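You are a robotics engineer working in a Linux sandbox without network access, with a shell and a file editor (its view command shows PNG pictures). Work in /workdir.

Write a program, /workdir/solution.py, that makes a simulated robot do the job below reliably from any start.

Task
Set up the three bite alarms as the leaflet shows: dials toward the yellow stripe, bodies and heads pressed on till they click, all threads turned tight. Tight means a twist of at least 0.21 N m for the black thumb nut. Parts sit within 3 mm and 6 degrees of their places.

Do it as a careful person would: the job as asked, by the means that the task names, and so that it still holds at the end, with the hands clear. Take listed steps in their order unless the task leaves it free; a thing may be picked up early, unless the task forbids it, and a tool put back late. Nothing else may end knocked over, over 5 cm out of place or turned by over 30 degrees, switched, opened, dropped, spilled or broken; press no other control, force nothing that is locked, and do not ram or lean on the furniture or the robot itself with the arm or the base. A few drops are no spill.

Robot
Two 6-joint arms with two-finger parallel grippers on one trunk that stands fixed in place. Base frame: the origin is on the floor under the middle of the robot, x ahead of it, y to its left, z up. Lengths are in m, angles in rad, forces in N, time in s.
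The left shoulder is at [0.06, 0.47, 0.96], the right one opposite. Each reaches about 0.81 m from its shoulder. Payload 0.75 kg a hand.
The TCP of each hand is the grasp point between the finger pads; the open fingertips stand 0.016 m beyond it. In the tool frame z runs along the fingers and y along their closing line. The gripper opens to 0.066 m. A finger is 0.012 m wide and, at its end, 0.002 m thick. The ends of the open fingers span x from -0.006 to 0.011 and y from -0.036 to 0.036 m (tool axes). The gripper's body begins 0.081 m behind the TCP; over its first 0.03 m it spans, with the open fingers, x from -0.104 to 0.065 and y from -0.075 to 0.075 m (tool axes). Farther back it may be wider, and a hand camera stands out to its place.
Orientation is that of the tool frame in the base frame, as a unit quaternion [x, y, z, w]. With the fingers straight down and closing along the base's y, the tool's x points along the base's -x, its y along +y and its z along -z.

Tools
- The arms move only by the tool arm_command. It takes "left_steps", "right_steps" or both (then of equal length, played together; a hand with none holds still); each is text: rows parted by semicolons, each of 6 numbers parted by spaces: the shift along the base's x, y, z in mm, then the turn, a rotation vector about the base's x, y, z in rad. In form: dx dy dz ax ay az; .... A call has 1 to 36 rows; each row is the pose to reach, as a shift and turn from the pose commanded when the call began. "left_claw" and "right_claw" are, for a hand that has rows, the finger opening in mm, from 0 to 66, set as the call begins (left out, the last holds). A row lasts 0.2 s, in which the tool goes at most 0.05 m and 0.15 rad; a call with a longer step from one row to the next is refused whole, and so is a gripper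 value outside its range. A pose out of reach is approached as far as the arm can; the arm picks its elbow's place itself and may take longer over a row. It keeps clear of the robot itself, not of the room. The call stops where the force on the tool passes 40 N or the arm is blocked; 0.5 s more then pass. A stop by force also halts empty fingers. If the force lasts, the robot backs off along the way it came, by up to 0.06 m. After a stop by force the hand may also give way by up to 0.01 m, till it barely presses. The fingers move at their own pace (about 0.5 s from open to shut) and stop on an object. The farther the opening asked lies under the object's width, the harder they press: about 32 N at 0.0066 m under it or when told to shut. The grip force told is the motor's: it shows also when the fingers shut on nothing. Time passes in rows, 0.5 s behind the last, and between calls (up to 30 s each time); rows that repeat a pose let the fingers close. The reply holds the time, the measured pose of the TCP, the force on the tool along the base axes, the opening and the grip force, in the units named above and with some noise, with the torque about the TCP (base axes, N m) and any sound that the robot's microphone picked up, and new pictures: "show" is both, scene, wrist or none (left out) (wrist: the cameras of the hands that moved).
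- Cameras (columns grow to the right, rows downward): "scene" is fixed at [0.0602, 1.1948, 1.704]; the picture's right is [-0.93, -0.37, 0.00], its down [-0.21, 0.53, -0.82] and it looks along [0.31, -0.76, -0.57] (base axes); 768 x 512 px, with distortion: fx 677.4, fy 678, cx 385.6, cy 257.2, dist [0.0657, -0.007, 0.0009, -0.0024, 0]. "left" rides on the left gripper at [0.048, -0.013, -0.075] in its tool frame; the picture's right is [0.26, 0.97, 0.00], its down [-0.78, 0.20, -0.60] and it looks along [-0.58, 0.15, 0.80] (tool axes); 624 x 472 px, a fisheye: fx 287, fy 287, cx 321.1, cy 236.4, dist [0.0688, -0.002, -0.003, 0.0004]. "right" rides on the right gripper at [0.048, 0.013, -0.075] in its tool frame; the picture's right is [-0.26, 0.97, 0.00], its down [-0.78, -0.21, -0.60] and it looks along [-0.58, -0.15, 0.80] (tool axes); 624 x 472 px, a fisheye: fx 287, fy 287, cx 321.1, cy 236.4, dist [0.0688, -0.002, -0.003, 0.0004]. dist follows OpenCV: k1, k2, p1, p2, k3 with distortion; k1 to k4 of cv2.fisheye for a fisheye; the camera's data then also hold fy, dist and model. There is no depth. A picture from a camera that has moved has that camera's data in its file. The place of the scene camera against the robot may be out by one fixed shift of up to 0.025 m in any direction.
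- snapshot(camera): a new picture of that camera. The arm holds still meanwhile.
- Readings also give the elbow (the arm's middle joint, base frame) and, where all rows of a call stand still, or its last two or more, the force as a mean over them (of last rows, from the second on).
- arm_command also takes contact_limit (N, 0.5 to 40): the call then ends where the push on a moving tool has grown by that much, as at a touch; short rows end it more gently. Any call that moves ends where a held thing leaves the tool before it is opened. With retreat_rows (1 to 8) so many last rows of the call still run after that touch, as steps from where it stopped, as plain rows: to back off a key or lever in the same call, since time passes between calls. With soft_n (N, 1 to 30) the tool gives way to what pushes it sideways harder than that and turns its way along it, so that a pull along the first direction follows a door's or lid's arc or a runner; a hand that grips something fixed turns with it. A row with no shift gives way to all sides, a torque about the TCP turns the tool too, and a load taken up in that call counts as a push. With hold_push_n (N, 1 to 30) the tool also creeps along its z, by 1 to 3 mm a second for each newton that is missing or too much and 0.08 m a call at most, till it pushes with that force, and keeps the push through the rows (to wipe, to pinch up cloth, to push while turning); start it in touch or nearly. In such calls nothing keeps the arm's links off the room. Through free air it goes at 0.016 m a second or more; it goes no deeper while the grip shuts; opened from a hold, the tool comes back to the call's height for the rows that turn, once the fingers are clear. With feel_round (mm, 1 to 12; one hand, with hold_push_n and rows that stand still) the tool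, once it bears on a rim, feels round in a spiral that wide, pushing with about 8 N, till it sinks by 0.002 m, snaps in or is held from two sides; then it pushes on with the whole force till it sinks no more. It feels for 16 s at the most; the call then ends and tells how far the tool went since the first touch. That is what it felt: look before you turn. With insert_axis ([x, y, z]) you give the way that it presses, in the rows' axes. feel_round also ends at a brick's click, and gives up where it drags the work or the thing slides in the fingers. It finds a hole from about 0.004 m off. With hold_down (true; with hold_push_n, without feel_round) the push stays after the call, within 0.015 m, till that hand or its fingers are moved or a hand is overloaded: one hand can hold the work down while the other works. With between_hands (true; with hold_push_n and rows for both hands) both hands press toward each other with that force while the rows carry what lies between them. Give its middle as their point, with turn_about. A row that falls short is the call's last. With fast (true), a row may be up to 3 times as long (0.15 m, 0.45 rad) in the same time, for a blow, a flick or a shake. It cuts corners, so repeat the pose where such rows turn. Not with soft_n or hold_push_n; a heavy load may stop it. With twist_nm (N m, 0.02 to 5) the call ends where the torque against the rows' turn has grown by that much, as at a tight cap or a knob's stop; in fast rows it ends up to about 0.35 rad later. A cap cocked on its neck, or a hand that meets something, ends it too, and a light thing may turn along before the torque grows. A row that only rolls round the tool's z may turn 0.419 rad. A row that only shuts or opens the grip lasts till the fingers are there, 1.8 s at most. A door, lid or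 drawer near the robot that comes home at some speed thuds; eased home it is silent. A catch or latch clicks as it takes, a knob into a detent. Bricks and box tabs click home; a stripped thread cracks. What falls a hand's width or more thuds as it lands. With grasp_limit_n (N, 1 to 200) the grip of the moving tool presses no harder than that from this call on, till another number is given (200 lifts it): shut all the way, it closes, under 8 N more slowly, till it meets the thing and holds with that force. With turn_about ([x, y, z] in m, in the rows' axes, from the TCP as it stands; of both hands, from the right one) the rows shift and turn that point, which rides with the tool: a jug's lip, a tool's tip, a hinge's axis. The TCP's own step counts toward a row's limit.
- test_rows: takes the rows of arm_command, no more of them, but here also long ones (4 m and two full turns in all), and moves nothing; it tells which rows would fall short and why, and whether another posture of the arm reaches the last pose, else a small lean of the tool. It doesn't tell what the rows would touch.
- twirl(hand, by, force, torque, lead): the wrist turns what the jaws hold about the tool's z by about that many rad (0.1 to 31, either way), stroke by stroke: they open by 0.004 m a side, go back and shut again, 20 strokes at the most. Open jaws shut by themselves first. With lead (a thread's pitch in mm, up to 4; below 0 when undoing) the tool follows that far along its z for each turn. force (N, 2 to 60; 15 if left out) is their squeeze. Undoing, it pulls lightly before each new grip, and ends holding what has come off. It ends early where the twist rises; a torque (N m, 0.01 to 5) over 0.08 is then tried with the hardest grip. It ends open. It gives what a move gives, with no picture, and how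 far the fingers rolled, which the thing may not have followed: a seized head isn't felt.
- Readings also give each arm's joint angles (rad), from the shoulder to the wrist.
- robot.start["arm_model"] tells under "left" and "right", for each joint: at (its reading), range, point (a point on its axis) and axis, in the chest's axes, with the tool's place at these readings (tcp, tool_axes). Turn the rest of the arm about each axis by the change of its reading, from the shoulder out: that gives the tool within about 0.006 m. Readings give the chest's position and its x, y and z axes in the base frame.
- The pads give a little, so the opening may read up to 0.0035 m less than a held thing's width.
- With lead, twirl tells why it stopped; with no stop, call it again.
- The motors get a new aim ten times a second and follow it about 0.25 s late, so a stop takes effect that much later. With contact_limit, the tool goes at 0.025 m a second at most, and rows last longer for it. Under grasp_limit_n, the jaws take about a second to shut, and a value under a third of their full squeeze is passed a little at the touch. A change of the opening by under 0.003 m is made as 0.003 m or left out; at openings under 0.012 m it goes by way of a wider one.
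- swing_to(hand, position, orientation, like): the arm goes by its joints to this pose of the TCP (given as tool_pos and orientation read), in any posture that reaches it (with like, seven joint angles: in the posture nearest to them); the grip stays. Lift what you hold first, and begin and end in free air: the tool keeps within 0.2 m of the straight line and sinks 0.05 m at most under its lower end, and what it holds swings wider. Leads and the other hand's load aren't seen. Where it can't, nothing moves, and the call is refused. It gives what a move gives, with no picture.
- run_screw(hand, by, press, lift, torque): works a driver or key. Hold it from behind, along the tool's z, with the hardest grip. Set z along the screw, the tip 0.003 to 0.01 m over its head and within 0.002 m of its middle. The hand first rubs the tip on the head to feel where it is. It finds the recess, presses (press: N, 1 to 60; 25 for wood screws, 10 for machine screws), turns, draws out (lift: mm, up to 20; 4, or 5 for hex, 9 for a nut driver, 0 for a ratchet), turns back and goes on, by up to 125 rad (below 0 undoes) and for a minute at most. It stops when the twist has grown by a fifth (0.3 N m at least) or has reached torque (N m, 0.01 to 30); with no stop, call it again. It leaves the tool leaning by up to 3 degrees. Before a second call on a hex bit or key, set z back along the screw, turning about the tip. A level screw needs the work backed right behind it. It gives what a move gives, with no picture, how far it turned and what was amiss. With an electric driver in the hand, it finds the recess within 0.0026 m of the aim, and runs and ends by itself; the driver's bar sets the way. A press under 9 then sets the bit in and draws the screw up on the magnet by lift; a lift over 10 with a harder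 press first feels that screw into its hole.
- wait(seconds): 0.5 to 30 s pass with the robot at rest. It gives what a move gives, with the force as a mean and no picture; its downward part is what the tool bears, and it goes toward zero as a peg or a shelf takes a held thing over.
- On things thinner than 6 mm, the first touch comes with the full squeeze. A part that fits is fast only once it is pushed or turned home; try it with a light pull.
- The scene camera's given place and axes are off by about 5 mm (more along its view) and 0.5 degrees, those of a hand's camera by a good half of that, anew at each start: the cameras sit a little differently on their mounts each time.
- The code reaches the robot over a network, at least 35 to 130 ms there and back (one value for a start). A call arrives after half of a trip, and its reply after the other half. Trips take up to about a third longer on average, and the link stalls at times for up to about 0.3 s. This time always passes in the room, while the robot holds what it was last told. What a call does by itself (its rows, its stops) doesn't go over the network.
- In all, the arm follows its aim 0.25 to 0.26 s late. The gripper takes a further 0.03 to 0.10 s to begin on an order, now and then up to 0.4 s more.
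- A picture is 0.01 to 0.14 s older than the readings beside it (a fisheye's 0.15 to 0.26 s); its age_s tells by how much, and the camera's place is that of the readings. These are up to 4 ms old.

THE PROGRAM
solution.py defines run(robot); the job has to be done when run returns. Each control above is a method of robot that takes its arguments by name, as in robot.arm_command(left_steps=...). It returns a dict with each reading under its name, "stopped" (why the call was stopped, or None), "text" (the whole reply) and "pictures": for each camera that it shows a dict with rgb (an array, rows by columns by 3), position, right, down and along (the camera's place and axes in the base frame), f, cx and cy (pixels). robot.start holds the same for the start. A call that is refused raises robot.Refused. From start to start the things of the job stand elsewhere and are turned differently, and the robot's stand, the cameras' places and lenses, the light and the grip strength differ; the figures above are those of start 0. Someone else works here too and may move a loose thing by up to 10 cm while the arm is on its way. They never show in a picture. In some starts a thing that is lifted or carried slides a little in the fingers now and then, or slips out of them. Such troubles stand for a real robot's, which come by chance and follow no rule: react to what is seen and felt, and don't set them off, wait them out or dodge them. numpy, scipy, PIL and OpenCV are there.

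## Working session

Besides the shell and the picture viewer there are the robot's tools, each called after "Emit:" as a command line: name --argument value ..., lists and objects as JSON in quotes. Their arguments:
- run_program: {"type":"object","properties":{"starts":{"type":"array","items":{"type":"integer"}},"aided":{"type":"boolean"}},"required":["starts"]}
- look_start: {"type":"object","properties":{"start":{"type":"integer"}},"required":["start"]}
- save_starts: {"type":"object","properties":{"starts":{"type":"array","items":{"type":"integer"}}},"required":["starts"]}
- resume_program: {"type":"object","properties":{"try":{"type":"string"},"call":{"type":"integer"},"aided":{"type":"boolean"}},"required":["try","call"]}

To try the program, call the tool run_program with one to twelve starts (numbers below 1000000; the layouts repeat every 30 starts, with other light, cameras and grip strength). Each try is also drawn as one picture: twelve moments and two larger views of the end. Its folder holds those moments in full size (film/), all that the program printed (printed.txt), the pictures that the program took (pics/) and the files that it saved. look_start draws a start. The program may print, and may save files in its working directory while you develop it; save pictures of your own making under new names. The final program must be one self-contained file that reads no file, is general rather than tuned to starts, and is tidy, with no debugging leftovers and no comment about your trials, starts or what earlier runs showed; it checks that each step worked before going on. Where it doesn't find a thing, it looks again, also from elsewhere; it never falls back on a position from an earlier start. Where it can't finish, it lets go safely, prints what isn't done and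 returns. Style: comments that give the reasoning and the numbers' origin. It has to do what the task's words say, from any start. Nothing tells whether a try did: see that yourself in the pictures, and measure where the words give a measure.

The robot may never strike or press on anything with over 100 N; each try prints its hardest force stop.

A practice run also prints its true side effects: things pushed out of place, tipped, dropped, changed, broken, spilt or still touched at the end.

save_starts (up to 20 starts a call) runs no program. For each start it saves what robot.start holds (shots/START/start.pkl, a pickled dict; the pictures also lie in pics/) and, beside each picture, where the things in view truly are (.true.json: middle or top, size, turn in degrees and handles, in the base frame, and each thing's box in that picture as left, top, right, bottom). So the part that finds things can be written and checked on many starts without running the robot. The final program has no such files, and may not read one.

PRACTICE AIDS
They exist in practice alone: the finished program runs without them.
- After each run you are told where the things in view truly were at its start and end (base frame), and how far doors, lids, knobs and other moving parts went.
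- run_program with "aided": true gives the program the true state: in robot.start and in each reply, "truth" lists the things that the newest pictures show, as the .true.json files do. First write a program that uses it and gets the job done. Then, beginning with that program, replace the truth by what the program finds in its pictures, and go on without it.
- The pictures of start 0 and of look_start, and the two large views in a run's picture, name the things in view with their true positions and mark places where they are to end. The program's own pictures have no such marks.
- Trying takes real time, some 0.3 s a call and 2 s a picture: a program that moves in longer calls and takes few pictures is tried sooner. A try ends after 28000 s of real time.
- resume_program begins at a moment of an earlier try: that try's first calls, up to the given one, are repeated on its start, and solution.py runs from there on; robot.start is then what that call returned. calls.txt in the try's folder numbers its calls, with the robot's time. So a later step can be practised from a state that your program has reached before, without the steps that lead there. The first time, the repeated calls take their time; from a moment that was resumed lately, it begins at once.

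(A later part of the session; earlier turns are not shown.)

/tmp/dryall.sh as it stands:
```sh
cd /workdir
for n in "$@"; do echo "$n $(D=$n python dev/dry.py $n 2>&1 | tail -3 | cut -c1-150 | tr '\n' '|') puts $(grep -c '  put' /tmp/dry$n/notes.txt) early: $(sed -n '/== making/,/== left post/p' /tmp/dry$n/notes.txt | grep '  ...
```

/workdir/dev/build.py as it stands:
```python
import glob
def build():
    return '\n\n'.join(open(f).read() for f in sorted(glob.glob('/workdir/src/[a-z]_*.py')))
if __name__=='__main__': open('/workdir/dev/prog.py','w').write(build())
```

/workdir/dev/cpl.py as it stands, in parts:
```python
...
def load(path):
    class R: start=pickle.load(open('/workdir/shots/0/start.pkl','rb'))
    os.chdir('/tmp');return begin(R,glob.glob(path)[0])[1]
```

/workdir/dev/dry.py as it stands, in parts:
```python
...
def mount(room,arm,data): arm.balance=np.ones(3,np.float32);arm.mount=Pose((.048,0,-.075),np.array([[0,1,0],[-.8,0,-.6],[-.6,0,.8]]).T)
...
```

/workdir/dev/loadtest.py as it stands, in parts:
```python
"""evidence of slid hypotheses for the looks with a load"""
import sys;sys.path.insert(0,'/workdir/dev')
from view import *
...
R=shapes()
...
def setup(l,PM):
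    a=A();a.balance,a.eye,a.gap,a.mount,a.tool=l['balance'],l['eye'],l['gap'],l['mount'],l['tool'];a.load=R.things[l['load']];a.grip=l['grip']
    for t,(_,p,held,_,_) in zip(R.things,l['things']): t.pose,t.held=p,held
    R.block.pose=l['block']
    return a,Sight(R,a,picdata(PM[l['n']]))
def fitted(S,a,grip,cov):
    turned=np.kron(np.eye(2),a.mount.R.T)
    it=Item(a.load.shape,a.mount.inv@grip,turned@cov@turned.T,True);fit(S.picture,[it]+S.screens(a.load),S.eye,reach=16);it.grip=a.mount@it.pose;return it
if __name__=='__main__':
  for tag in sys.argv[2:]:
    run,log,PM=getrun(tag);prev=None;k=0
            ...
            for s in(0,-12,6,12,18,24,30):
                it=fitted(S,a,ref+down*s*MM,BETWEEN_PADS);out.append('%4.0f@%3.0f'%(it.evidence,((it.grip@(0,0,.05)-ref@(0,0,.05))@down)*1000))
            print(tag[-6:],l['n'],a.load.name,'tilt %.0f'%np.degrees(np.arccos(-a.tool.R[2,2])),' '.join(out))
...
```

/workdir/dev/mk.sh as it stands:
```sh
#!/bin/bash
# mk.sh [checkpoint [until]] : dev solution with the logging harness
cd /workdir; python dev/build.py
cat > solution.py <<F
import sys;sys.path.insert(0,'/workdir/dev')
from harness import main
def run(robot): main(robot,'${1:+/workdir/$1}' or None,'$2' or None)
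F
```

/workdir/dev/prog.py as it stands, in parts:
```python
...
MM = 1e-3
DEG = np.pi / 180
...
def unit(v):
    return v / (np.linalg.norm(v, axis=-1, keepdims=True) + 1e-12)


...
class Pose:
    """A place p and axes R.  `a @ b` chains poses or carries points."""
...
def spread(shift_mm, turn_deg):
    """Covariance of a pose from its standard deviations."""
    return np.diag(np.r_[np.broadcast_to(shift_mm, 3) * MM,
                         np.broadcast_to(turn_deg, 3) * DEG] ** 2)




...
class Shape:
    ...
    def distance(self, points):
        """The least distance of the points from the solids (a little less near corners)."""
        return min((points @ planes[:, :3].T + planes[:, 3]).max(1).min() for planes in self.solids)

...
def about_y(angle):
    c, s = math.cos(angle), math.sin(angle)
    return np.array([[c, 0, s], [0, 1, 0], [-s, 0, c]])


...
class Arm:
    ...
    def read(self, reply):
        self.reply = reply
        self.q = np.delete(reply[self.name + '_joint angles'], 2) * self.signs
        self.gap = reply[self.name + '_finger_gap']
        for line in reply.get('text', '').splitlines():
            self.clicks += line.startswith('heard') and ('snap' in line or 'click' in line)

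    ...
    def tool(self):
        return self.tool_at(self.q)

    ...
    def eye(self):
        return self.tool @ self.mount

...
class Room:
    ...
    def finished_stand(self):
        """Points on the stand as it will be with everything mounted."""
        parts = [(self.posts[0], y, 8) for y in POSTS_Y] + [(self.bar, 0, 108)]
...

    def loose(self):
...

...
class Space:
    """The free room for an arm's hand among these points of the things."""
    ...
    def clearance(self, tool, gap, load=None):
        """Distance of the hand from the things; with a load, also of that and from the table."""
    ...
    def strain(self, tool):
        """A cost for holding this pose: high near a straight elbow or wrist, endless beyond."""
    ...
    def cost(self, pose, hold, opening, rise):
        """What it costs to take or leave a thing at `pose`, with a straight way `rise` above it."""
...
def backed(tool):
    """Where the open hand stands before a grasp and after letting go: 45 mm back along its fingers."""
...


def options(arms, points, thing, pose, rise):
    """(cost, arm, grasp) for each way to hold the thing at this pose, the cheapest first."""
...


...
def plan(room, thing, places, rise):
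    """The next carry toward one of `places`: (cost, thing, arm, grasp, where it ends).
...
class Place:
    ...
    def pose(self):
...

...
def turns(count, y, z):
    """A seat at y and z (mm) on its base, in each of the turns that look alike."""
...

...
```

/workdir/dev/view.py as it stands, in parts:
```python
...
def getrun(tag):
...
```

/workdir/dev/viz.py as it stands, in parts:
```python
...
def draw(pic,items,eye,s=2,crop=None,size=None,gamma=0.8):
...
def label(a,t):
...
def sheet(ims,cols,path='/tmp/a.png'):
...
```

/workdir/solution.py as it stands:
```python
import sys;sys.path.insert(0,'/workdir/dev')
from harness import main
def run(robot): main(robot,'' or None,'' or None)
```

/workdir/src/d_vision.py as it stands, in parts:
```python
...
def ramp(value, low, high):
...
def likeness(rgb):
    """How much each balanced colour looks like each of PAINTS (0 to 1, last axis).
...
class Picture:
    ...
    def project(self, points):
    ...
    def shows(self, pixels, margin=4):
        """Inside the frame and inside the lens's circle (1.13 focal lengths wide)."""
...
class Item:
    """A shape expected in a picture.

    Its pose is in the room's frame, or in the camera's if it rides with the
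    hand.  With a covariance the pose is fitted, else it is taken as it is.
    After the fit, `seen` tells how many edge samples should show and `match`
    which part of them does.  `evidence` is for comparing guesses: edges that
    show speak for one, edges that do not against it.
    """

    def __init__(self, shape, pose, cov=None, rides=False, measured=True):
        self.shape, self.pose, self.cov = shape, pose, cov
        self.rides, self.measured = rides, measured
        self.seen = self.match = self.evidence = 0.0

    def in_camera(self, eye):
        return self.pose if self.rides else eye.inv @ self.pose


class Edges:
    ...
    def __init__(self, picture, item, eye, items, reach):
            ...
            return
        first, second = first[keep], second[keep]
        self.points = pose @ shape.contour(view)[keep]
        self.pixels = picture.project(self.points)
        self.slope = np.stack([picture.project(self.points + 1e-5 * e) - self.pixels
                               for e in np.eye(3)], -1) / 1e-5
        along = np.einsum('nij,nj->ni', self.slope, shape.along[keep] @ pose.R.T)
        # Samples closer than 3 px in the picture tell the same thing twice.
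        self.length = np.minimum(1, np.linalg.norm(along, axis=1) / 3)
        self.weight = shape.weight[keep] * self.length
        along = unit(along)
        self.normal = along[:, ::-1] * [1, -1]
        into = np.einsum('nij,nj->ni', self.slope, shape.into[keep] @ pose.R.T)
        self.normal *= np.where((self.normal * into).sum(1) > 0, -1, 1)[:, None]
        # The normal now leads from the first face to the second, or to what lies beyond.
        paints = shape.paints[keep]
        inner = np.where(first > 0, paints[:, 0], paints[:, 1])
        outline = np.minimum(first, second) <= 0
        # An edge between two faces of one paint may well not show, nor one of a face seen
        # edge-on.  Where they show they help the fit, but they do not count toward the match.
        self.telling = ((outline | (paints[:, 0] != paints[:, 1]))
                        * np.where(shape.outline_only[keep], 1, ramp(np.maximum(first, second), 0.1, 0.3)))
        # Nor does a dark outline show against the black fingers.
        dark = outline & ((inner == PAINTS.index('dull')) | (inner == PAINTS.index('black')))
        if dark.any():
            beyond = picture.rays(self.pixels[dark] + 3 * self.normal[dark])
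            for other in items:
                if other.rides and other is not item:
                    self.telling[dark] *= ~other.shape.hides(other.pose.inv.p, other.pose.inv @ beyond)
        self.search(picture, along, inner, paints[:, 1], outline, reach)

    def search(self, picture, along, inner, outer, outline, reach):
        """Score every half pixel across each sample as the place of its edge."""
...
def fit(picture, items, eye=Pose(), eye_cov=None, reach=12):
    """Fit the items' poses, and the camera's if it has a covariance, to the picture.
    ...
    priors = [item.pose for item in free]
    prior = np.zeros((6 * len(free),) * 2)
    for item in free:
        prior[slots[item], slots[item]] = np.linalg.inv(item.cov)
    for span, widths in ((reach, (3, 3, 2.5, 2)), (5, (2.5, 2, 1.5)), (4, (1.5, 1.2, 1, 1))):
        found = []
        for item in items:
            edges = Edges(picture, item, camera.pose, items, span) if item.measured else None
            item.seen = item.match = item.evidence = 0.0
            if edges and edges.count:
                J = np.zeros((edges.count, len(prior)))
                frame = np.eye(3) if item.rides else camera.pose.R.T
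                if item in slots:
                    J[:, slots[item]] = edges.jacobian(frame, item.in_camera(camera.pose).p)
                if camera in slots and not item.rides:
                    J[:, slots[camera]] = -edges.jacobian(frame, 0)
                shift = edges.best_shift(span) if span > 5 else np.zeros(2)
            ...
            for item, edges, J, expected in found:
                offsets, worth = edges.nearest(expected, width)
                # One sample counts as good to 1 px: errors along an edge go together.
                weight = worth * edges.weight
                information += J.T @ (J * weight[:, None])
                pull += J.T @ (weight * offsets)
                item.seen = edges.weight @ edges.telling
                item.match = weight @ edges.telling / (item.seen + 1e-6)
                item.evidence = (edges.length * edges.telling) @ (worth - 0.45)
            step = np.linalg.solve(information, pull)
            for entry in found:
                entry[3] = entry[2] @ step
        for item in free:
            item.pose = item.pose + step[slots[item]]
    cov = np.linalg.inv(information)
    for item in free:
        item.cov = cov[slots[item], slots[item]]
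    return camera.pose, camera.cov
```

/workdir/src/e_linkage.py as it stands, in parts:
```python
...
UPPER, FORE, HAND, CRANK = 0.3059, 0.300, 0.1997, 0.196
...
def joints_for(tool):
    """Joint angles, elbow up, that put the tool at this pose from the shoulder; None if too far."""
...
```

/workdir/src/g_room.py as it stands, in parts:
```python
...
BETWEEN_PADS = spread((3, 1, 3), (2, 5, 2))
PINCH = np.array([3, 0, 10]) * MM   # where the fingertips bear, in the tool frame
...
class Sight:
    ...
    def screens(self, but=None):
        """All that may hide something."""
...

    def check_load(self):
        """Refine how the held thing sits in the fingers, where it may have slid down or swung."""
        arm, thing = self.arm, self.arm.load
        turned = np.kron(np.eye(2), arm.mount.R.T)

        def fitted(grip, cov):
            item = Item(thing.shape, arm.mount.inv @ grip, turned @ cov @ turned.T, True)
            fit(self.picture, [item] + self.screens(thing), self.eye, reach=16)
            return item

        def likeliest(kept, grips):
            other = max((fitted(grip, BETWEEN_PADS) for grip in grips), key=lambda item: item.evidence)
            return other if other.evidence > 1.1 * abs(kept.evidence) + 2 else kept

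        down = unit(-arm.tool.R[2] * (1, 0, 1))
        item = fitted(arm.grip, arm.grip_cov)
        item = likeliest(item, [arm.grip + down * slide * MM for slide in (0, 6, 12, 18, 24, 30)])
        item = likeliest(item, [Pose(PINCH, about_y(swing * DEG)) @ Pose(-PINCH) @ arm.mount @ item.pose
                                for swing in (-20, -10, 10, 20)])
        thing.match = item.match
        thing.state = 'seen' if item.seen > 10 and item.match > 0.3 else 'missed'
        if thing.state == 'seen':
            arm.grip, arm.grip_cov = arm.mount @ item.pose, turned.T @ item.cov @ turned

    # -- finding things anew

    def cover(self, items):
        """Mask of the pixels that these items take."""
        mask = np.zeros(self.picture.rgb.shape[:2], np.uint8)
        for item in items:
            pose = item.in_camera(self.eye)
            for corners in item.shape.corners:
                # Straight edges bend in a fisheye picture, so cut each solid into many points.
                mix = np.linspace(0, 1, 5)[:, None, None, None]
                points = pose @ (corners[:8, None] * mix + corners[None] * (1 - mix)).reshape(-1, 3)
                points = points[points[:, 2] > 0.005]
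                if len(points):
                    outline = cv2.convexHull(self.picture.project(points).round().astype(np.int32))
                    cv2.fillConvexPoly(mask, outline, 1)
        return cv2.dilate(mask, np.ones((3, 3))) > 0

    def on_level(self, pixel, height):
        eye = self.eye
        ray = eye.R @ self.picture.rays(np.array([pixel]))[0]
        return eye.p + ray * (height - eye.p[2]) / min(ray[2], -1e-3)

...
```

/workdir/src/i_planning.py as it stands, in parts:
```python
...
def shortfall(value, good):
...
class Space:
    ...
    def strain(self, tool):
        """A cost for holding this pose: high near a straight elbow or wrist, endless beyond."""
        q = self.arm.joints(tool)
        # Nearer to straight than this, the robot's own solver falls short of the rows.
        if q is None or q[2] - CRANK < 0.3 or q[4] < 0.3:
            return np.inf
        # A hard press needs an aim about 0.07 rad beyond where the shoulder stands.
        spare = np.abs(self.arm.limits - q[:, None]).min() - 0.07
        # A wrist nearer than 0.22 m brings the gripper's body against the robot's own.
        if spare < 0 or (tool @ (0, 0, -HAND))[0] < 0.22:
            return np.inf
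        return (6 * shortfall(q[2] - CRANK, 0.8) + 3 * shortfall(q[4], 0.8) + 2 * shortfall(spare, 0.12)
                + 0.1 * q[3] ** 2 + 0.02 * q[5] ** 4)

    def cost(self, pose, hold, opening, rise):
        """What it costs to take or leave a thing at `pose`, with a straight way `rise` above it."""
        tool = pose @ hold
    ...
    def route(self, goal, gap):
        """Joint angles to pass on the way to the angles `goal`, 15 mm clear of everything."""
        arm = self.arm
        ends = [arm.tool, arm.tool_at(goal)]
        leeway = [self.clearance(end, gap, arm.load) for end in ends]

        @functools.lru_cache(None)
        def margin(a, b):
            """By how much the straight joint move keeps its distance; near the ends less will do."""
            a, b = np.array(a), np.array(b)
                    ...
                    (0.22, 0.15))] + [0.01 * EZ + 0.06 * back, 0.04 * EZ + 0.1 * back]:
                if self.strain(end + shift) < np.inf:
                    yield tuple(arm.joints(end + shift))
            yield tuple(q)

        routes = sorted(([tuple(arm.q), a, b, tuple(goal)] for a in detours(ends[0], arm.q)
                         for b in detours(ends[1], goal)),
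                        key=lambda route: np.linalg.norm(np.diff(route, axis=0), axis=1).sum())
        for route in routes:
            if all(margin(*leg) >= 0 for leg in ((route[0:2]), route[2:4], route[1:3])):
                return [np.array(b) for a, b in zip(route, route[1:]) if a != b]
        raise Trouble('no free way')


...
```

```bash
cd /workdir; cat > /tmp/t1.py <<'E'
import sys;sys.path.insert(0,'/workdir/dev')
from loadtest import *
ims=[]
for tag,n0,n in(('019_start4',106,107),('019_start4',81,82),('019_start0',29,30)):
    run,log,PM=getrun(tag);L={l['n']:l for l in log['looks']};ks=sorted(L);prev=L[ks[ks.index(n0)-1]];l=L[n]
    a,S=setup(L[n0],PM);ref=fitted(S,a,prev['tool'].inv@prev['things'][l['load']][1],spread(2,3)).grip
    a,S=setup(l,PM);down=unit(-a.tool.R[2]*(1,0,1))
    for s in(0,12):
        it=fitted(S,a,ref+down*s*MM,BETWEEN_PADS)
        ims.append(label(draw(S.picture,[it]+S.screens(a.load)[:1],S.eye,s=2,crop=(212,100,412,472)),'%d %d ev%.0f seen%.0f m%.2f'%(n,s,it.evidence,it.seen,it.match)))
sheet(ims,6)
E
python /tmp/t1.py; cat dev/viz.py | head -40
```

```text
import pickle, json, os
from scipy.optimize import least_squares
np.set_printoptions(suppress=True,linewidth=200,precision=2)
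def start(n): return pickle.load(open(f'/workdir/shots/{n}/start.pkl','rb'))
def save(path,rgb): cv2.imwrite(path,np.ascontiguousarray(np.clip(rgb,0,255).astype(np.uint8)[...,::-1]))
def campose(p):
    U,_,V=np.linalg.svd(np.array([p['right'],p['down'],p['along']],float).T); return Pose(p['position'],U@V)
def toolpose(r,h): return Pose(r[h+'_tool_pos'],Rotation.from_quat(r[h+'_orientation']).as_matrix())
def wb(p):
    a=p['rgb'].astype(float); r,g,b=a[...,0],a[...,1],a[...,2]
    m=(r>g)&(g>b)&((r-b)/(r+1)>0.25)&(r>70)
    return (WOOD/np.median(a[m],0)).astype(np.float32)
def mm(v): return np.r_[v[:3]*1000,np.degrees(v[3:])].round(2)
def draw(pic,items,eye,s=2,crop=None,size=None,gamma=0.8):
    E=[(it,Edges(pic,it,eye,items,4)) for it in items if it.measured]
    if crop=='auto' or isinstance(crop,int):
        px=np.vstack([e.pixels for k,(it,e) in enumerate(E) if e.count and (crop=='auto' or k==crop)]+[np.zeros((0,2))])
        if len(px)==0: px=np.array([[0,0],[600,470.]])
        c=(px.min(0)+px.max(0))/2; hw=max(np.ptp(px,axis=0).max()/2+14,30); x0,y0=c-hw; W=H=size or 400; s=W/(2*hw)
    elif crop: x0,y0,x1,y1=crop; W,H=int((x1-x0)*s),int((y1-y0)*s)
    else: x0=y0=0; W,H=int(624*s),int(472*s)
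    a=cv2.warpAffine(255*np.clip(pic.rgb/255,0,1)**gamma,np.array([[s,0,-x0*s],[0,s,-y0*s]],float),(W,H),flags=cv2.INTER_CUBIC)
    a=np.clip(a,0,255).astype(np.uint8)
    for it,e in E:
        if not e.count: continue
        o,w=e.nearest(np.zeros(e.count),1.0)
        for p,ww in zip(e.pixels,w):
            cv2.circle(a,tuple(((p-[x0,y0])*s*16).astype(int).tolist()),16,(0,255,255) if ww>0.35 else (255,0,255),-1,cv2.LINE_AA,4)
    return np.ascontiguousarray(a[::-1,::-1])
def label(a,t):
    cv2.putText(a,t,(3,13),0,0.42,(0,0,0),3);cv2.putText(a,t,(3,13),0,0.42,(255,255,255),1);return a
def sheet(ims,cols,path='/tmp/a.png'):
    ims=list(ims)
    while len(ims)%cols: ims.append(np.zeros_like(ims[0]))
    save(path,np.vstack([np.hstack(ims[i:i+cols]) for i in range(0,len(ims),cols)]))
def bundle(views,make,x0,sig,iters=6,width=1.5):
    """views: dict(pic, pose (thing in camera), others(items riding), cov); make(x,view)->Shape. Fits dims and poses."""
    x=np.array(x0,float);sig=np.broadcast_to(sig,len(x))
    for it in range(iters):
        H=np.diag(1/sig**2.);g=-(x-x0)/sig**2
```

View /tmp/a.png

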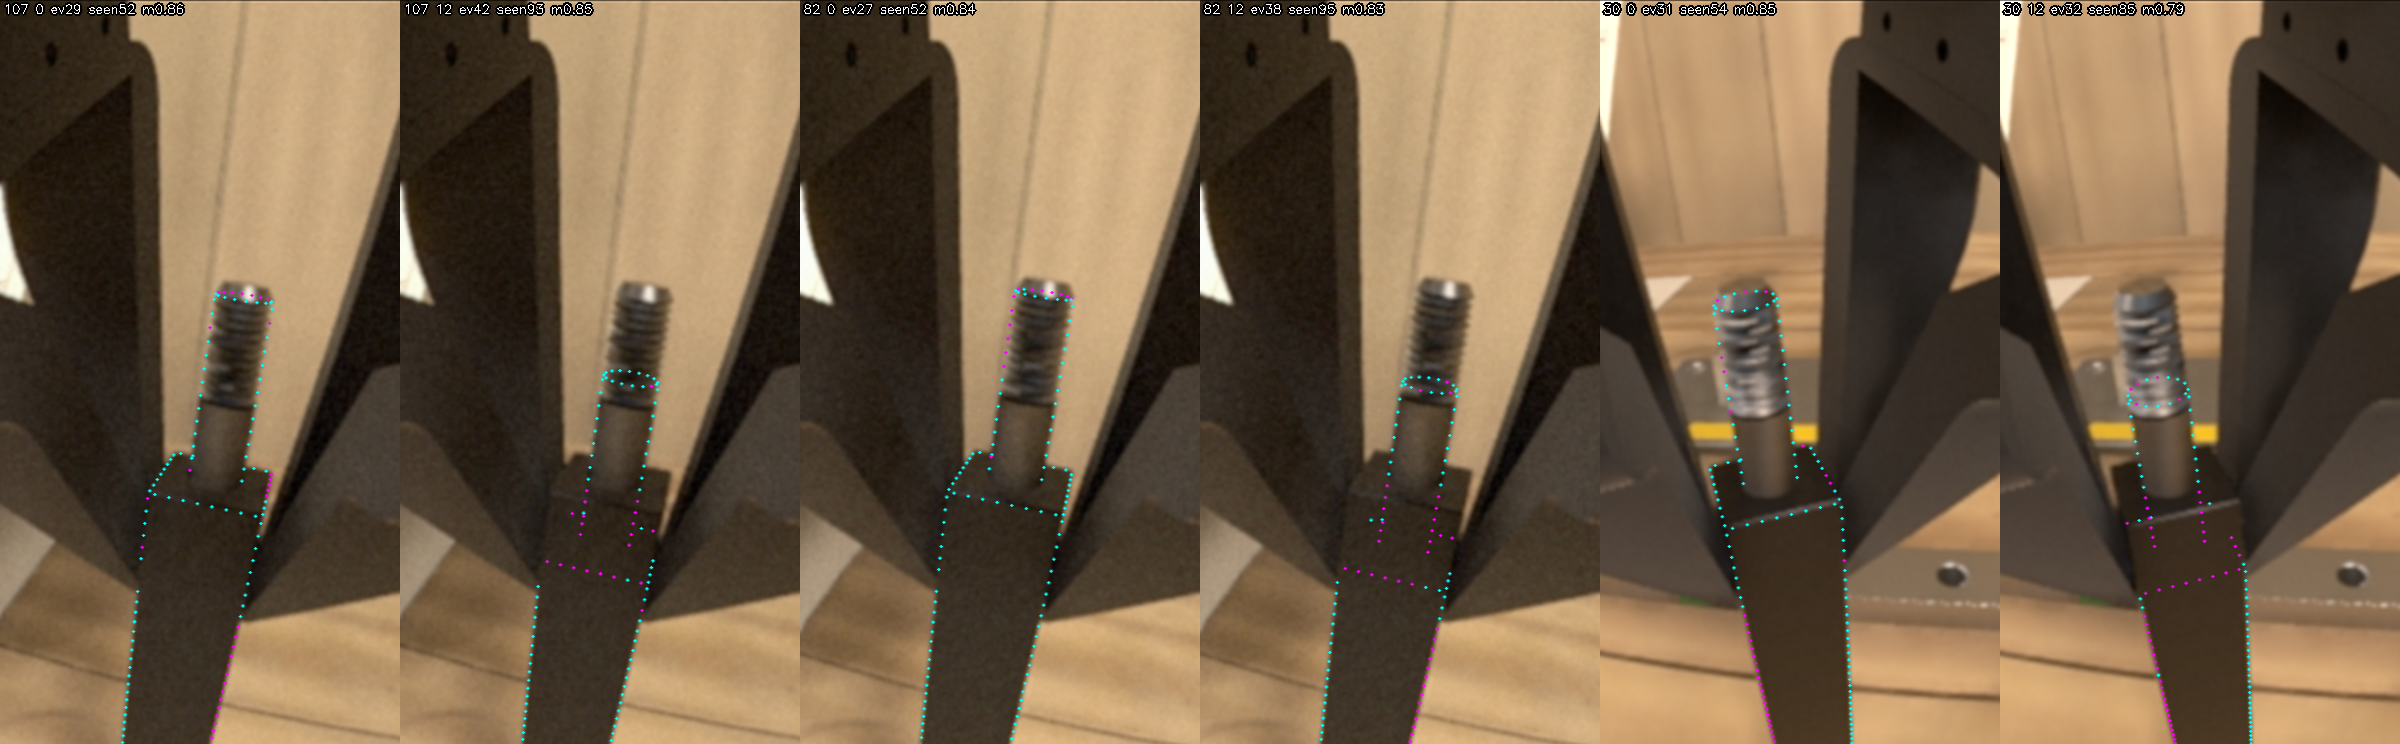

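```bash
cd /workdir; python - <<'E'
p='src/d_vision.py';s=open(p).read()
a=s.index("        # Nor does a dark outline");b=s.index("        self.search(picture, along")
s=s[:a]+s[b:]
s=s.replace("        self.seen = self.match = self.evidence = 0.0\n","        self.seen = self.match = 0.0\n").replace("item.seen = item.match = item.evidence = 0.0","item.seen = item.match = 0.0")
s=s.replace("""    which part of them does.  `evidence` is for comparing guesses: edges that
    show speak for one, edges that do not against it.
""","""    which part of them does.
""")
s=s.replace("""                item.evidence = (edges.length * edges.telling) @ (worth - 0.45)
""","")
s=s.replace("""        self.length = np.minimum(1, np.linalg.norm(along, axis=1) / 3)
        self.weight = shape.weight[keep] * self.length
""","""        self.weight = shape.weight[keep] * np.minimum(1, np.linalg.norm(along, axis=1) / 3)
        # Of a face seen nearly edge-on, either border may be the one that shows.
        grazing = np.minimum(np.abs(first - 0.06), np.abs(second - 0.06))
        self.weight *= np.where(shape.outline_only[keep], 1, 0.15 + 0.85 * ramp(grazing, 0.06, 0.12))
""")
open(p,'w').write(s)
p='src/g_room.py';s=open(p).read()
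a=s.index("    def check_load");b=s.index("    # -- finding things anew")
s=s[:a]+'''    def check_load(self):
        """Refine how the held thing sits in the fingers, where it may have slid down or swung."""
        arm, thing = self.arm, self.arm.load
        turned = np.kron(np.eye(2), arm.mount.R.T)
        like, free = likeness(self.picture.rgb), ~self.cover(self.hand)

        def fitted(grip, cov):
            item = Item(thing.shape, arm.mount.inv @ grip, turned @ cov @ turned.T, True)
            fit(self.picture, [item] + self.screens(thing), self.eye, reach=16)
            # Edges along a slide fit anywhere, so the poses are judged by the paint that they cover.
            item.paint = sum((like[self.mask([item.pose @ corners]) & free][:, paints].max(1) - 0.5).sum()
                             for paints, corners in thing.shape.blobs)
            return item

        def likeliest(kept, grips):
            other = max((fitted(grip, BETWEEN_PADS) for grip in grips), key=lambda item: item.paint)
            return other if other.paint > kept.paint + 80 and other.match > 0.9 * kept.match else kept

        down = unit(-arm.tool.R[2] * (1, 0, 1))
        item = fitted(arm.grip, arm.grip_cov)
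        item = likeliest(item, [arm.grip + down * slide * MM for slide in range(-12, 37, 6)])
        item = likeliest(item, [Pose(PINCH, about_y(swing * DEG)) @ Pose(-PINCH) @ arm.mount @ item.pose
                                for swing in (-20, -10, 10, 20)])
        thing.match = item.match
        thing.state = 'seen' if item.seen > 10 and item.match > 0.3 else 'missed'
        if thing.state == 'seen':
            arm.grip, arm.grip_cov = arm.mount @ item.pose, turned.T @ item.cov @ turned

'''+s[b:]
a=s.index("    def cover(self");b=s.index("    def on_level")
s=s[:a]+'''    def mask(self, solids):
        """The pixels that these convex solids take, given by their corners in the camera's frame."""
        mask = np.zeros(self.picture.rgb.shape[:2], np.uint8)
        for corners in solids:
            # Straight edges bend in a fisheye picture, so cut each solid into many points.
            mix = np.linspace(0, 1, 5)[:, None, None, None]
            points = (corners[:8, None] * mix + corners[None] * (1 - mix)).reshape(-1, 3)
            points = points[points[:, 2] > 0.005]
            if len(points):
                outline = cv2.convexHull((16 * self.picture.project(points)).round().astype(np.int32))
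                cv2.fillConvexPoly(mask, outline, 1, shift=4)
        return mask > 0

    def cover(self, items):
        """The pixels that these items take, and those next to them."""
        mask = self.mask(item.in_camera(self.eye) @ corners for item in items for corners in item.shape.corners)
        return cv2.dilate(mask.astype(np.uint8), np.ones((3, 3))) > 0

'''+s[b:]
open(p,'w').write(s)
p='dev/loadtest.py';s=open(p).read()
s=s.replace("it.grip=a.mount@it.pose;return it","it.grip=a.mount@it.pose\n    if not hasattr(S,'like'): S.like,S.free=likeness(S.picture.rgb),~S.cover(S.hand)\n    it.evidence=sum((S.like[S.mask([it.pose@c])&S.free][:,p].max(1)-.5).sum() for p,c in a.load.shape.blobs);return it")
s=s.replace("out.append('%4.0f@%3.0f'%(it.evidence,","e0=it.evidence if s==0 else e0;out.append('%5.0f/%2.0f@%3.0f'%(it.evidence-(e0 if s else 0),it.match*100,")
open(p,'w').write(s)
E
python dev/build.py; export OMP_NUM_THREADS=1; python dev/loadtest.py post 019_start0 019_start1 019_start3 019_start4 | awk 'NR%2==0||/start0 65/'
```

```text
start0 30 post tilt 17  2929/81@  0  -369/66@-10  -214/72@  5  -683/73@ 12  -615/78@ 13 -1099/60@ 21 -1467/52@ 27
start0 39 post tilt 25  3537/84@  0  -454/54@-12  -155/72@  5  -433/74@ 12  -579/73@ 16  -734/66@ 21  -909/52@ 31
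start0 55 post tilt 60  4688/85@  0 -1352/58@-13  -131/72@  8  -232/79@ 12  -513/74@ 19  -982/70@ 26 -1076/64@ 28
start0 65 post tilt 55   743/57@ -2 -1041/47@-12   522/60@  5   957/62@ 13  1045/65@ 19   971/67@ 25  1142/73@ 32
start0 66 post tilt 56   812/49@ -1 -1477/38@-15   447/52@  4   766/59@ 13   701/62@ 17   671/64@ 21   937/62@ 30
start1 35 post tilt 14  2108/81@  0  -457/65@-10  -143/75@  4  -693/71@ 14  -840/62@ 18 -1169/53@ 26 -1193/52@ 28
start1 44 post tilt 29  5857/86@ -0 -1047/66@-12  -161/80@  5  -718/70@ 12 -1049/62@ 16 -1515/57@ 22 -1801/53@ 27
start1 60 post tilt 20  2433/75@ -0  -323/61@-15   111/86@  3  -123/80@ 10  -353/76@ 15  -745/64@ 22 -1098/52@ 31
start1 69 post tilt 30  5982/86@  0 -1113/59@-12  -366/76@  6  -964/64@ 14 -1237/58@ 18 -1566/54@ 24 -2029/53@ 31
start3 46 post tilt 15  2613/83@ -0  -504/55@-12  -132/72@  5  -557/69@ 13  -526/74@ 15  -837/59@ 23 -1353/43@ 30
start3 56 post tilt 29  3504/76@  2  -568/50@-14  -165/66@  6  -372/74@ 12  -554/72@ 16  -682/67@ 22  -869/59@ 30
start3 66 post tilt 54  4943/94@  0 -1589/60@-12   125/71@  6    -0/68@ 13  -144/59@ 18  -515/65@ 26  -715/59@ 30
start4 28 post tilt 14  2563/85@ -0  -414/62@-10  -271/71@  6  -816/68@ 15  -697/69@ 16 -1003/57@ 22 -1417/43@ 30
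start4 37 post tilt 28  3949/82@  0  -466/54@-14  -323/79@  7  -585/78@ 13  -742/79@ 16 -1094/67@ 25 -1291/62@ 30
start4 52 post tilt 30  5459/80@  0  -912/60@-12  -247/72@  6  -770/71@ 13 -1079/65@ 18 -1446/66@ 24 -1705/61@ 28
start4 67 post tilt 29  5324/84@  0  -929/57@-12  -196/77@  6  -730/71@ 13 -1073/65@ 18 -1371/62@ 23 -1898/61@ 30
start4 82 post tilt 28  3837/83@  0  -339/62@-10  -295/77@  7  -544/78@ 11  -913/73@ 18 -1082/68@ 23 -1298/62@ 31
start4 98 post tilt 16  3211/81@  0  -219/52@-12  -230/68@  5  -564/66@ 12  -669/70@ 14  -955/57@ 19 -1374/43@ 30
start4 107 post tilt 28  3830/83@  0  -513/58@-14  -281/77@  7  -541/78@ 11  -840/77@ 17 -1079/71@ 23 -1316/70@ 29
```

```bash
cd /workdir; export OMP_NUM_THREADS=1; for t in head body battery nut bar; do python dev/loadtest.py $t 019_start0 019_start1 019_start3 019_start4 | awk 'NR%2==0' | head -6; done
```

```text
start0 21 green head tilt 16  7556/71@  0 -2474/29@-11   -29/71@  0    69/49@  3 -1247/20@ 15 -2328/10@ 22 -3339/ 6@ 29
start1 26 green head tilt 41  8506/78@ -0 -6455/35@-12   -37/75@ -0 -1164/35@ 10 -1915/24@ 15 -2734/16@ 22 -5234/10@ 30
start3 19 blue head tilt 11  4397/70@  0 -3250/29@-10   126/78@  0   506/44@  6   291/21@ 17  -652/21@ 26  -664/21@ 26
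start4 19 green head tilt 10  8101/71@ -0  -814/43@ -4    -1/75@ -0    74/37@  4  -943/30@ 15 -2342/14@ 22 -3424/10@ 28
start1 18 blue body tilt 10  8264/86@  0 -2192/34@-13   -30/85@  0  -928/44@  6 -3222/30@ 18 -4107/27@ 24 -4690/23@ 28
start3 37 blue body tilt 15  7502/77@  0 -1697/34@-12     4/77@  0  -848/47@  6 -3071/29@ 18 -4112/25@ 24 -4951/23@ 30
start3 788 red body tilt 19  7337/71@  0 -2259/34@-11  -261/52@  2 -1628/35@ 12 -2778/34@ 20 -3279/29@ 24 -4481/27@ 32
start3 802 green body tilt 44  8245/79@  0 -2867/43@-13  -679/46@  4 -1568/40@ 10 -2694/33@ 18 -3803/30@ 24 -5390/25@ 33
start3 817 blue body tilt 10  7139/77@  0 -1218/33@-13     1/77@  0  -675/54@  5 -2587/31@ 16 -3540/26@ 23 -5105/25@ 35
start3 826 blue body tilt 39  9004/87@  0 -3114/44@-13 -1229/48@  6 -2050/41@ 11 -3106/34@ 18 -4227/34@ 25 -4822/27@ 29
start3 838 battery tilt 10  1347/70@ -0 -1101/15@-11     5/69@  0   -43/58@  7  -628/22@ 16 -1321/ 9@ 23 -1466/ 8@ 30
start3 849 battery tilt 25  1697/75@ -0 -3029/14@-15    21/77@  0 -1124/21@ 14 -1184/21@ 14 -3219/16@ 26 -3224/17@ 31
start3 863 battery tilt 25  1516/77@ -1 -2085/17@-12   137/78@  3 -1028/19@ 13 -1014/19@ 14 -2845/ 6@ 21 -2910/ 5@ 27
start3 886 battery tilt 23  1652/78@ -1 -1998/16@-11    36/78@  0 -1200/18@ 13 -1119/19@ 15 -2908/ 7@ 20 -2965/ 6@ 27
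start3 902 battery tilt 23  1656/79@ -0 -1943/20@-11    23/80@  0 -1226/22@ 13 -1187/22@ 14 -3004/ 6@ 25 -2995/ 7@ 28
start3 913 battery tilt 25  1656/80@  0 -2452/16@-13    56/83@  2 -1031/21@ 11 -1158/20@ 15 -3095/ 7@ 25 -3103/ 7@ 29
start0 96 nut tilt 33  2400/88@ -0 -2736/32@-16   -21/89@  1 -1684/16@ 12 -2407/15@ 17 -2537/16@ 20 -2783/ 8@ 32
start0 213 nut tilt 39  2316/78@  0 -2159/25@-13     0/77@  0  -198/20@ 14  -203/21@ 14  -791/15@ 28  -836/16@ 28
start0 354 nut tilt 39  2233/77@ -0 -1957/44@-12    -0/78@  0  -127/20@ 13  -154/19@ 14  -739/19@ 28  -774/20@ 29
start0 488 nut tilt 39  2350/76@  0 -2055/35@-12     0/76@  0  -223/22@ 14  -243/22@ 15  -823/19@ 28  -841/17@ 29
start0 626 nut tilt 39  2309/77@  0 -2155/33@-12     3/77@  0  -175/20@ 13  -160/20@ 14  -848/16@ 27  -878/16@ 29
start0 752 nut tilt 38  2395/79@  1 -2011/29@-11    -2/79@  1  -394/26@ 16  -409/29@ 15  -805/20@ 26  -918/26@ 29
start0 78 bar tilt 49   466/58@  4  -917/30@-11    -2/58@  4   597/16@ 16   580/19@ 17 -2177/19@ 29 -2220/18@ 30
start0 87 bar tilt 50   228/58@  0  -530/30@-14     1/58@  0   812/ 6@ 12   997/20@ 12 -2120/15@ 26 -2147/15@ 26
start3 77 bar tilt 48   524/62@  0  -865/34@-14    -3/62@  0   576/19@ 14   601/19@ 13 -2327/18@ 30 -2835/13@ 31
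```

```bash
cd /workdir; grep -h "stroke" runs/019*/notes.txt | grep stopped | sed 's/.*hand): //' | cut -c1-40 | sort | uniq -c; grep -h "stroke" runs/019*/notes.txt | grep stopped | grep -v -E "held thing|passed its" | head; cat dev/cpl.py; grep -E "take|put" /tmp/dry27/notes.txt | cut -c1-70 | tail -12; python - <<'E'
import json,glob
for n in (27,15,14):
    d=json.load(open(f'/workdir/shots/{n}/pics/000_scene.true.json'))
    print(n,[(t['name'].replace('alarm ','').replace('black thumb ',''),int(t['centre'][0]*1000),int(t['centre'][1]*1000),int(t['yaw']+90)) for t in d['things']])
E
```

```text
     36 the force on the tool passed its limit a
    107 the held thing left the tool; the comman
     12 the torque grew by the amount asked; the
449   stroke Mz -0.03 gap 28.5 stopped in row 18 (left hand): the torque grew by the amount asked; the com
496   stroke Mz -0.11 gap 24.0 stopped in row 22 (left hand): the torque grew by the amount asked; the com
603   stroke Mz -0.07 gap 28.3 stopped in row 6 (left hand): the torque grew by the amount asked; the comm
646   stroke Mz -0.22 gap 28.5 stopped in row 28 (left hand): the torque grew by the amount asked; the com
875   stroke Mz -0.03 gap 28.3 stopped in row 8 (left hand): the torque grew by the amount asked; the comm
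177   stroke Mz -0.14 gap 25.3 stopped in row 19 (left hand): the torque grew by the amount asked; the com
306   stroke Mz -0.46 gap 25.3 stopped in row 21 (left hand): the torque grew by the amount asked; the com
452   stroke Mz -0.10 gap 25.6 stopped in row 19 (left hand): the torque grew by the amount asked; the com
461   stroke Mz -0.08 gap 25.3 stopped in row 19 (left hand): the torque grew by the amount asked; the com
492   stroke Mz 0.06 gap 25.3 stopped in row 19 (left hand): the torque grew by the amount asked; the com
"""load a checkpoint without a robot"""
import sys,glob;sys.path.insert(0,'/workdir/dev')
from harness import *
import harness
def load(path):
    class R: start=pickle.load(open('/workdir/shots/0/start.pkl','rb'))
    os.chdir('/tmp');return begin(R,glob.glob(path)[0])[1]
172 take battery right 0 10 38 [ 564. -315.    0.]
180   put [380.  -0.   0.] [-0.8 -0.3  0.   0.   0.  -0.1] seen 0.80
180 take battery left 0 25 38 [379.  -0.   0.]
190 take battery right 0 10 38 [ 416. -270.    0.]
199   put [ 430. -100.    0.] [-0.8 -0.1  0.   0.   0.  -0.1] seen 0.8
199 take battery left 0 60 38 [ 429. -100.    0.]
209 PRINT blue battery: no way to take the battery to its place
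209 PRINT blue battery: no way to take the battery to its place
209 PRINT blue battery: no way to take the battery to its place
209 PRINT blue battery: no way to take the battery to its place
209 PRINT blue battery: no way to take the battery to its place
209 PRINT blue battery: no way to take the battery to its place
27 [('square post', 610, -218, 0), ('square post', 610, -282, 0), ('buzz bar', 441, 54, 18), ('battery', 416, -270, -31), ('battery', 564, -315, 22), ('battery', 740, -264, -39), ('nut', 481, -198, -8), ('nut', 349, -165, 37), ('red body', 506, 371, -16), ('red head', 539, 506, -29), ('green body', 341, 334, 10), ('green head', 466, 275, -25), ('blue body', 584, 213, -9), ('blue head', 575, 347, 13)]
15 [('square post', 610, -168, 0), ('square post', 610, -232, 0), ('buzz bar', 464, 109, -1), ('battery', 378, -241, 3), ('battery', 554, -215, -6), ('battery', 594, -341, 6), ('nut', 472, -164, 10), ('nut', 359, -131, -12), ('red body', 403, 373, -10), ('red head', 483, 434, -27), ('green body', 517, 568, -6), ('green head', 624, 279, 8), ('blue body', 336, 238, 22), ('blue head', 496, 337, 36)]
14 [('square post', 610, -218, 0), ('square post', 610, -282, 0), ('buzz bar', 448, 78, 22), ('battery', 529, -237, 13), ('battery', 538, -375, -37), ('battery', 483, -372, -2), ('nut', 435, -176, -10), ('nut', 459, -244, -30), ('red body', 379, 369, -31), ('red head', 518, 366, -7), ('green body', 482, 430, 1), ('green head', 595, 306, -11), ('blue body', 331, 164, -5), ('blue head', 574, 372, 14)]
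```

```bash
cd /workdir; cat > /tmp/t2.py <<'E'
import sys;sys.path.insert(0,'/workdir/dev')
from cpl import *
J=load('/tmp/dry27/cp_*green_battery.pkl');R=J.room;b=[t for t in R.batteries if not t.place][0];arm=R.arms[1]
print(b.pose.p,np.degrees(b.pose.yaw))
S=Space(arm,R.points([b]))
for g in b.grasps:
    t=b.pose@g.pose
    if S.strain(t)<np.inf: print(g.heading,g.tilt,'%.1f %.1f %.1f'%(S.strain(t),S.strain(t+.03*EZ),S.strain(backed(t))),'%.0f %.0f'%(S.clearance(t,g.opening)*1000,S.clearance(backed(t),g.opening)*1000),'%.1f'%S.cost(b.pose,g.pose,g.opening,.03))
print(options(R.arms,R.points([b]),b,b.pose,.03)[:3])
print(plan(R,b,[R.bodies['blue'].pose@s for s in turns(1,0,40.6)],.036))
print(options(R.arms,R.points([b]),b,R.bodies['blue'].pose@turns(1,0,40.6)[0],.036)[:3])
E
python /tmp/t2.py
```

```text
[ 0.7 -0.3  0. ] -39.0
[]
(inf, <prog.Thing object at 0x7fb3e45bf980>, None, None, None)
[(np.float64(1.0377818707751205), <prog.Arm object at 0x7fb3ef335590>, <prog.Grasp object at 0x7fb3dd6680d0>), (np.float64(1.0461607449364807), <prog.Arm object at 0x7fb3ef335590>, <prog.Grasp object at 0x7fb3dd668150>), (np.float64(1.0525601846153005), <prog.Arm object at 0x7fb3ef335590>, <prog.Grasp object at 0x7fb3dd65fed0>)]
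```

```bash
cd /workdir; cat src/e_linkage.py; cat > /tmp/t2.py <<'E'
import sys;sys.path.insert(0,'/workdir/dev')
from cpl import *
np.set_printoptions(precision=2)
J=load('/tmp/dry27/cp_*green_battery.pkl');R=J.room;b=[t for t in R.batteries if not t.place][0];arm=R.arms[1]
print(arm.limits.T)
for g in b.grasps:
    t=b.pose@g.pose;q=joints_for(t+-arm.shoulder)
    if q is not None: print(g.heading,g.tilt,q,q[2]-CRANK)
E
python /tmp/t2.py; python - <<'E'
import json,glob,math
r=[]
for n in range(30):
    d=json.load(open(f'/workdir/shots/{n}/pics/000_scene.true.json'))
    for t in d['things']:
        x,y,_=t['centre'];R=math.hypot(x-.06,abs(y)-.47)
        if R>.62 and t['name'] not in('leaflet','buzz bar'): r.append((round(R,3),n,t['name'][-7:],x,y,t['yaw']+90))
for a in sorted(r)[::-1][:16]: print(a)
E
```

```text
# ---------------------------------------------------------------------------
# The arms' geometry.  The room's frame is the base frame raised to the table top.
# ---------------------------------------------------------------------------

TABLE = 0.74   # a usual table; only the first guess, each arm measures its height over it

# Upper arm, forearm, wrist to TCP, and the crank in the upper arm: from robot.start["arm_model"].
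UPPER, FORE, HAND, CRANK = 0.3059, 0.300, 0.1997, 0.196


def about_z(angle):
    c, s = math.cos(angle), math.sin(angle)
    return np.array([[c, -s, 0], [s, c, 0], [0, 0, 1]])


def about_y(angle):
    c, s = math.cos(angle), math.sin(angle)
    return np.array([[c, 0, s], [0, 1, 0], [-s, 0, c]])


def pointing(tilt, heading=0.0):
    """Tool axes with the fingers `tilt` off straight down toward `heading`, camera behind them."""
    return about_z(heading) @ about_y(-tilt) @ np.diag([-1., 1, -1])


def linkage(q):
    """The tool's pose from the shoulder, and each joint's axis and a point on it."""
    waist = about_z(q[0])
    elbow = waist @ about_y(q[1] + CRANK)[:, 2] * UPPER
    forearm = waist @ about_y(q[1] + q[2])
    wrist = elbow + forearm[:, 2] * FORE
    rolled = forearm @ about_z(q[3])
    tool = rolled @ about_y(q[4]) @ about_z(q[5])
    axes = np.array([EZ, waist[:, 1], waist[:, 1], forearm[:, 2], rolled[:, 1], tool[:, 2]])
    points = np.array([0 * EZ, 0 * EZ, elbow, wrist, wrist, wrist])
    return Pose(wrist + tool[:, 2] * HAND, tool), axes, points


def jacobian(q):
    """The tool's shift and turn per radian of each joint (6 by 6)."""
    tool, axes, points = linkage(q)
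    return np.r_[np.cross(axes, tool.p - points).T, axes.T]


def joints_for(tool):
    """Joint angles, elbow up, that put the tool at this pose from the shoulder; None if too far."""
    x, y, z = tool.p - tool.R[:, 2] * HAND
    span = math.hypot(x, y, z)
    if not 0.1 < span < UPPER + FORE:
        return None
    waist, pitch = math.atan2(y, x), math.atan2(math.hypot(x, y), z)
    upper = pitch - math.acos((UPPER ** 2 + span ** 2 - FORE ** 2) / (2 * UPPER * span))
    fore = pitch + math.acos((FORE ** 2 + span ** 2 - UPPER ** 2) / (2 * FORE * span))
    rest = (about_z(waist) @ about_y(fore)).T @ tool.R
    return np.array([waist, upper - CRANK, fore - upper + CRANK, math.atan2(rest[1, 2], rest[0, 2]),
                     math.acos(np.clip(rest[2, 2], -1, 1)), math.atan2(rest[2, 1], -rest[2, 0])])
[[-3.04 -1.81  0.04 -3.04 -1.82 -3.04]
 [ 3.04  1.21  3.1   3.04  2.19  3.04]]
90 40 [ 0.17  1.39  0.22  0.52  1.03 -0.88] 0.027435593734006503
90 45 [ 0.16  1.25  0.56  0.7   0.83 -1.08] 0.3591479154220662
90 50 [ 0.14  1.21  0.69  0.88  0.74 -1.27] 0.49035200528453776
90 55 [ 0.13  1.19  0.77  1.08  0.7  -1.46] 0.577287044590749
90 60 [ 0.12  1.19  0.83  1.28  0.68 -1.66] 0.6370217790717039
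90 65 [ 0.11  1.2   0.87  1.47  0.7  -1.84] 0.675811151999532
90 70 [ 0.1   1.22  0.89  1.64  0.74 -2.  ] 0.6964667764422243
(0.711, 27, 'battery', 0.74, -0.264, -39.0)
(0.687, 9, 'battery', 0.737, -0.351, -19.0)
(0.682, 21, 'battery', 0.715, -0.28, -2.0)
(0.68, 11, 'battery', 0.73, -0.352, -29.0)
(0.679, 17, 'battery', 0.702, -0.25, -14.0)
(0.676, 1, 'rm head', 0.678, 0.197, -33.0)
(0.674, 25, 'battery', 0.73, -0.398, -38.0)
(0.671, 16, 'battery', 0.714, -0.32, 38.0)
(0.648, 16, 'battery', 0.671, -0.255, 19.0)
(0.638, 4, 'battery', 0.659, -0.249, 10.0)
(0.634, 29, 'battery', 0.683, -0.354, -39.0)
(0.634, 8, 'umb nut', 0.584, -0.113, 39.0)
(0.629, 11, 'umb nut', 0.599, -0.145, 6.0)
(0.627, 15, 're post', 0.61, -0.168, 0.0)
(0.627, 13, 're post', 0.61, -0.168, 0.0)
(0.623, 23, 'battery', 0.674, -0.366, 5.0)
```

```bash
cd /workdir; python - <<'E'
p='src/i_planning.py';s=open(p).read()
s=s.replace("""        # A hard press needs an aim about 0.07 rad beyond where the shoulder stands.
        spare = np.abs(self.arm.limits - q[:, None]).min() - 0.07
        # A wrist nearer than 0.22 m brings the gripper's body against the robot's own.
        if spare < 0 or (tool @ (0, 0, -HAND))[0] < 0.22:
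            return np.inf
        return (6 * shortfall(q[2] - CRANK, 0.8) + 3 * shortfall(q[4], 0.8) + 2 * shortfall(spare, 0.12)
                + 0.1 * q[3] ** 2 + 0.02 * q[5] ** 4)
""","""        # A wrist nearer than 0.22 m brings the gripper's body against the robot's own.
        if (tool @ (0, 0, -HAND))[0] < 0.22:
            return np.inf
        # A hard press needs an aim about 0.07 rad beyond where the shoulder stands.
        spare = np.abs(self.arm.limits - q[:, None]).min() - 0.07
        return (6 * shortfall(q[2] - CRANK, 0.8) + 3 * shortfall(q[4], 0.8) + 2 * shortfall(spare, 0.12)
                + 4 * (spare < 0) + 0.1 * q[3] ** 2 + 0.02 * q[5] ** 4)
""")
s=s.replace("""        for route in routes:
            if all(margin(*leg) >= 0 for leg in ((route[0:2]), route[2:4], route[1:3])):
                return [np.array(b) for a, b in zip(route, route[1:]) if a != b]
""","""        for least, route in itertools.product((0, -0.004, -0.008), routes):
            if all(margin(*leg) >= least for leg in (route[0:2], route[2:4], route[1:3])):
                return [np.array(b) for a, b in zip(route, route[1:]) if a != b]
""")
s=s.replace('"""Joint angles to pass on the way to the angles `goal`, 15 mm clear of everything."""','"""Joint angles to pass on the way to the angles `goal`, if possible 15 mm clear of everything."""')
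open(p,'w').write(s)
p='src/g_room.py';s=open(p).read()
s=s.replace("""            other = max((fitted(grip, BETWEEN_PADS) for grip in grips), key=lambda item: item.paint)
            return other if other.paint > kept.paint + 80 and other.match > 0.9 * kept.match else kept
""","""            \"\"\"Of the fits whose edges match about best, the best painted; a change must gain 80 px.\"\"\"
            items = [kept] + [fitted(grip, BETWEEN_PADS) for grip in grips]
            best = max(item.match for item in items)
            return max((item for item in items if item.match >= 0.85 * best),
                       key=lambda item: item.paint + 80 * (item is kept))
""")
open(p,'w').write(s)
E
dev/mk.sh; export OMP_NUM_THREADS=1; (bash /tmp/dryall.sh 27 14 &  bash /tmp/dryall.sh 15; wait); grep -h PRINT /tmp/dry{14,15,27}/notes.txt
```

```text
27 dry: 53s cpu, 833s robot| puts 9 early: blue body left 0 10 52 [584. 213.   0.]|
15 green head: no free way|green head: no free way|dry: 62s cpu, 804s robot| puts 8 early: 
14 dry: 68s cpu, 820s robot| puts 8 early: 
225 PRINT green head: no free way
226 PRINT green head: no free way
```

```bash
cd /workdir; sed -n '/== green head/,/== blue head/p' /tmp/dry15/notes.txt | cut -c1-80; cat > /tmp/t2.py <<'E'
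import sys;sys.path.insert(0,'/workdir/dev')
from cpl import *
np.set_printoptions(precision=3)
J=load('/tmp/dry15/cp_*red_head.pkl');R=J.room;b=R.heads['green']
P=R.points([b]);S=R.finished_stand()
print([(round(c,1),g.heading,g.tilt) for c,a,g in options(R.arms,P,b,b.pose,.03)[:6]])
print([(round(c,1),g.heading,g.tilt) for c,a,g in options(R.arms,R.points(R.things[1:]),b,b.pose,.03)[:6]])
print(b.shape.distance(b.pose.inv@S),b.shape.distance((b.pose+.03*EZ).inv@S),[(t.name,t.pose.p) for t in R.loose()])
E
python /tmp/t2.py
```

```text
221 == green head clock 675 real 44 wait 1
221 take green head left -90 55 26 [624. 279.   0.]
225   took gap 31.0 [-0.1  0.  -0.   0.  -0.   0. ] m0.80
225 PRINT green head: no free way
226 PRINT green head: no free way
231   put [380. -50.   0.] [-0.3  0.6  0.   0.   0.  -0. ] seen 0.80
231 take green head left 0 40 26 [380. -49.   0.]
235   took gap 43.0 [0.1 0.  0.  0.  0.  0. ] m0.80
237   enter [ 0. -0. -0. -0.  0.  0.] F [-0.2  0.1  0.3] m0.80 base seen 0.80
239 HEARD heard: snap
240   snap [ 0. -0. -0. -0.  0.  0.] F [-0.2  0.1  0.3] m0.80 base seen 0.80
242   left [ 0. -0. -0. -0.  0.  0.] seen 0.80
242 == blue head clock 738 real 57 wait 1
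[(np.float64(0.7), -90, 55), (np.float64(1.6), -90, 60), (np.float64(1.7), -90, 50)]
[(np.float64(0.1), 0, 25), (np.float64(0.2), 0, 20), (np.float64(0.3), 0, 30), (np.float64(0.3), -90, 45), (np.float64(0.3), -90, 40), (np.float64(0.4), -90, 50)]
0.04809999999999999 0.01809999999999999 [('green head', array([0.624, 0.279, 0.   ])), ('blue head', array([0.496, 0.337, 0.   ]))]
```

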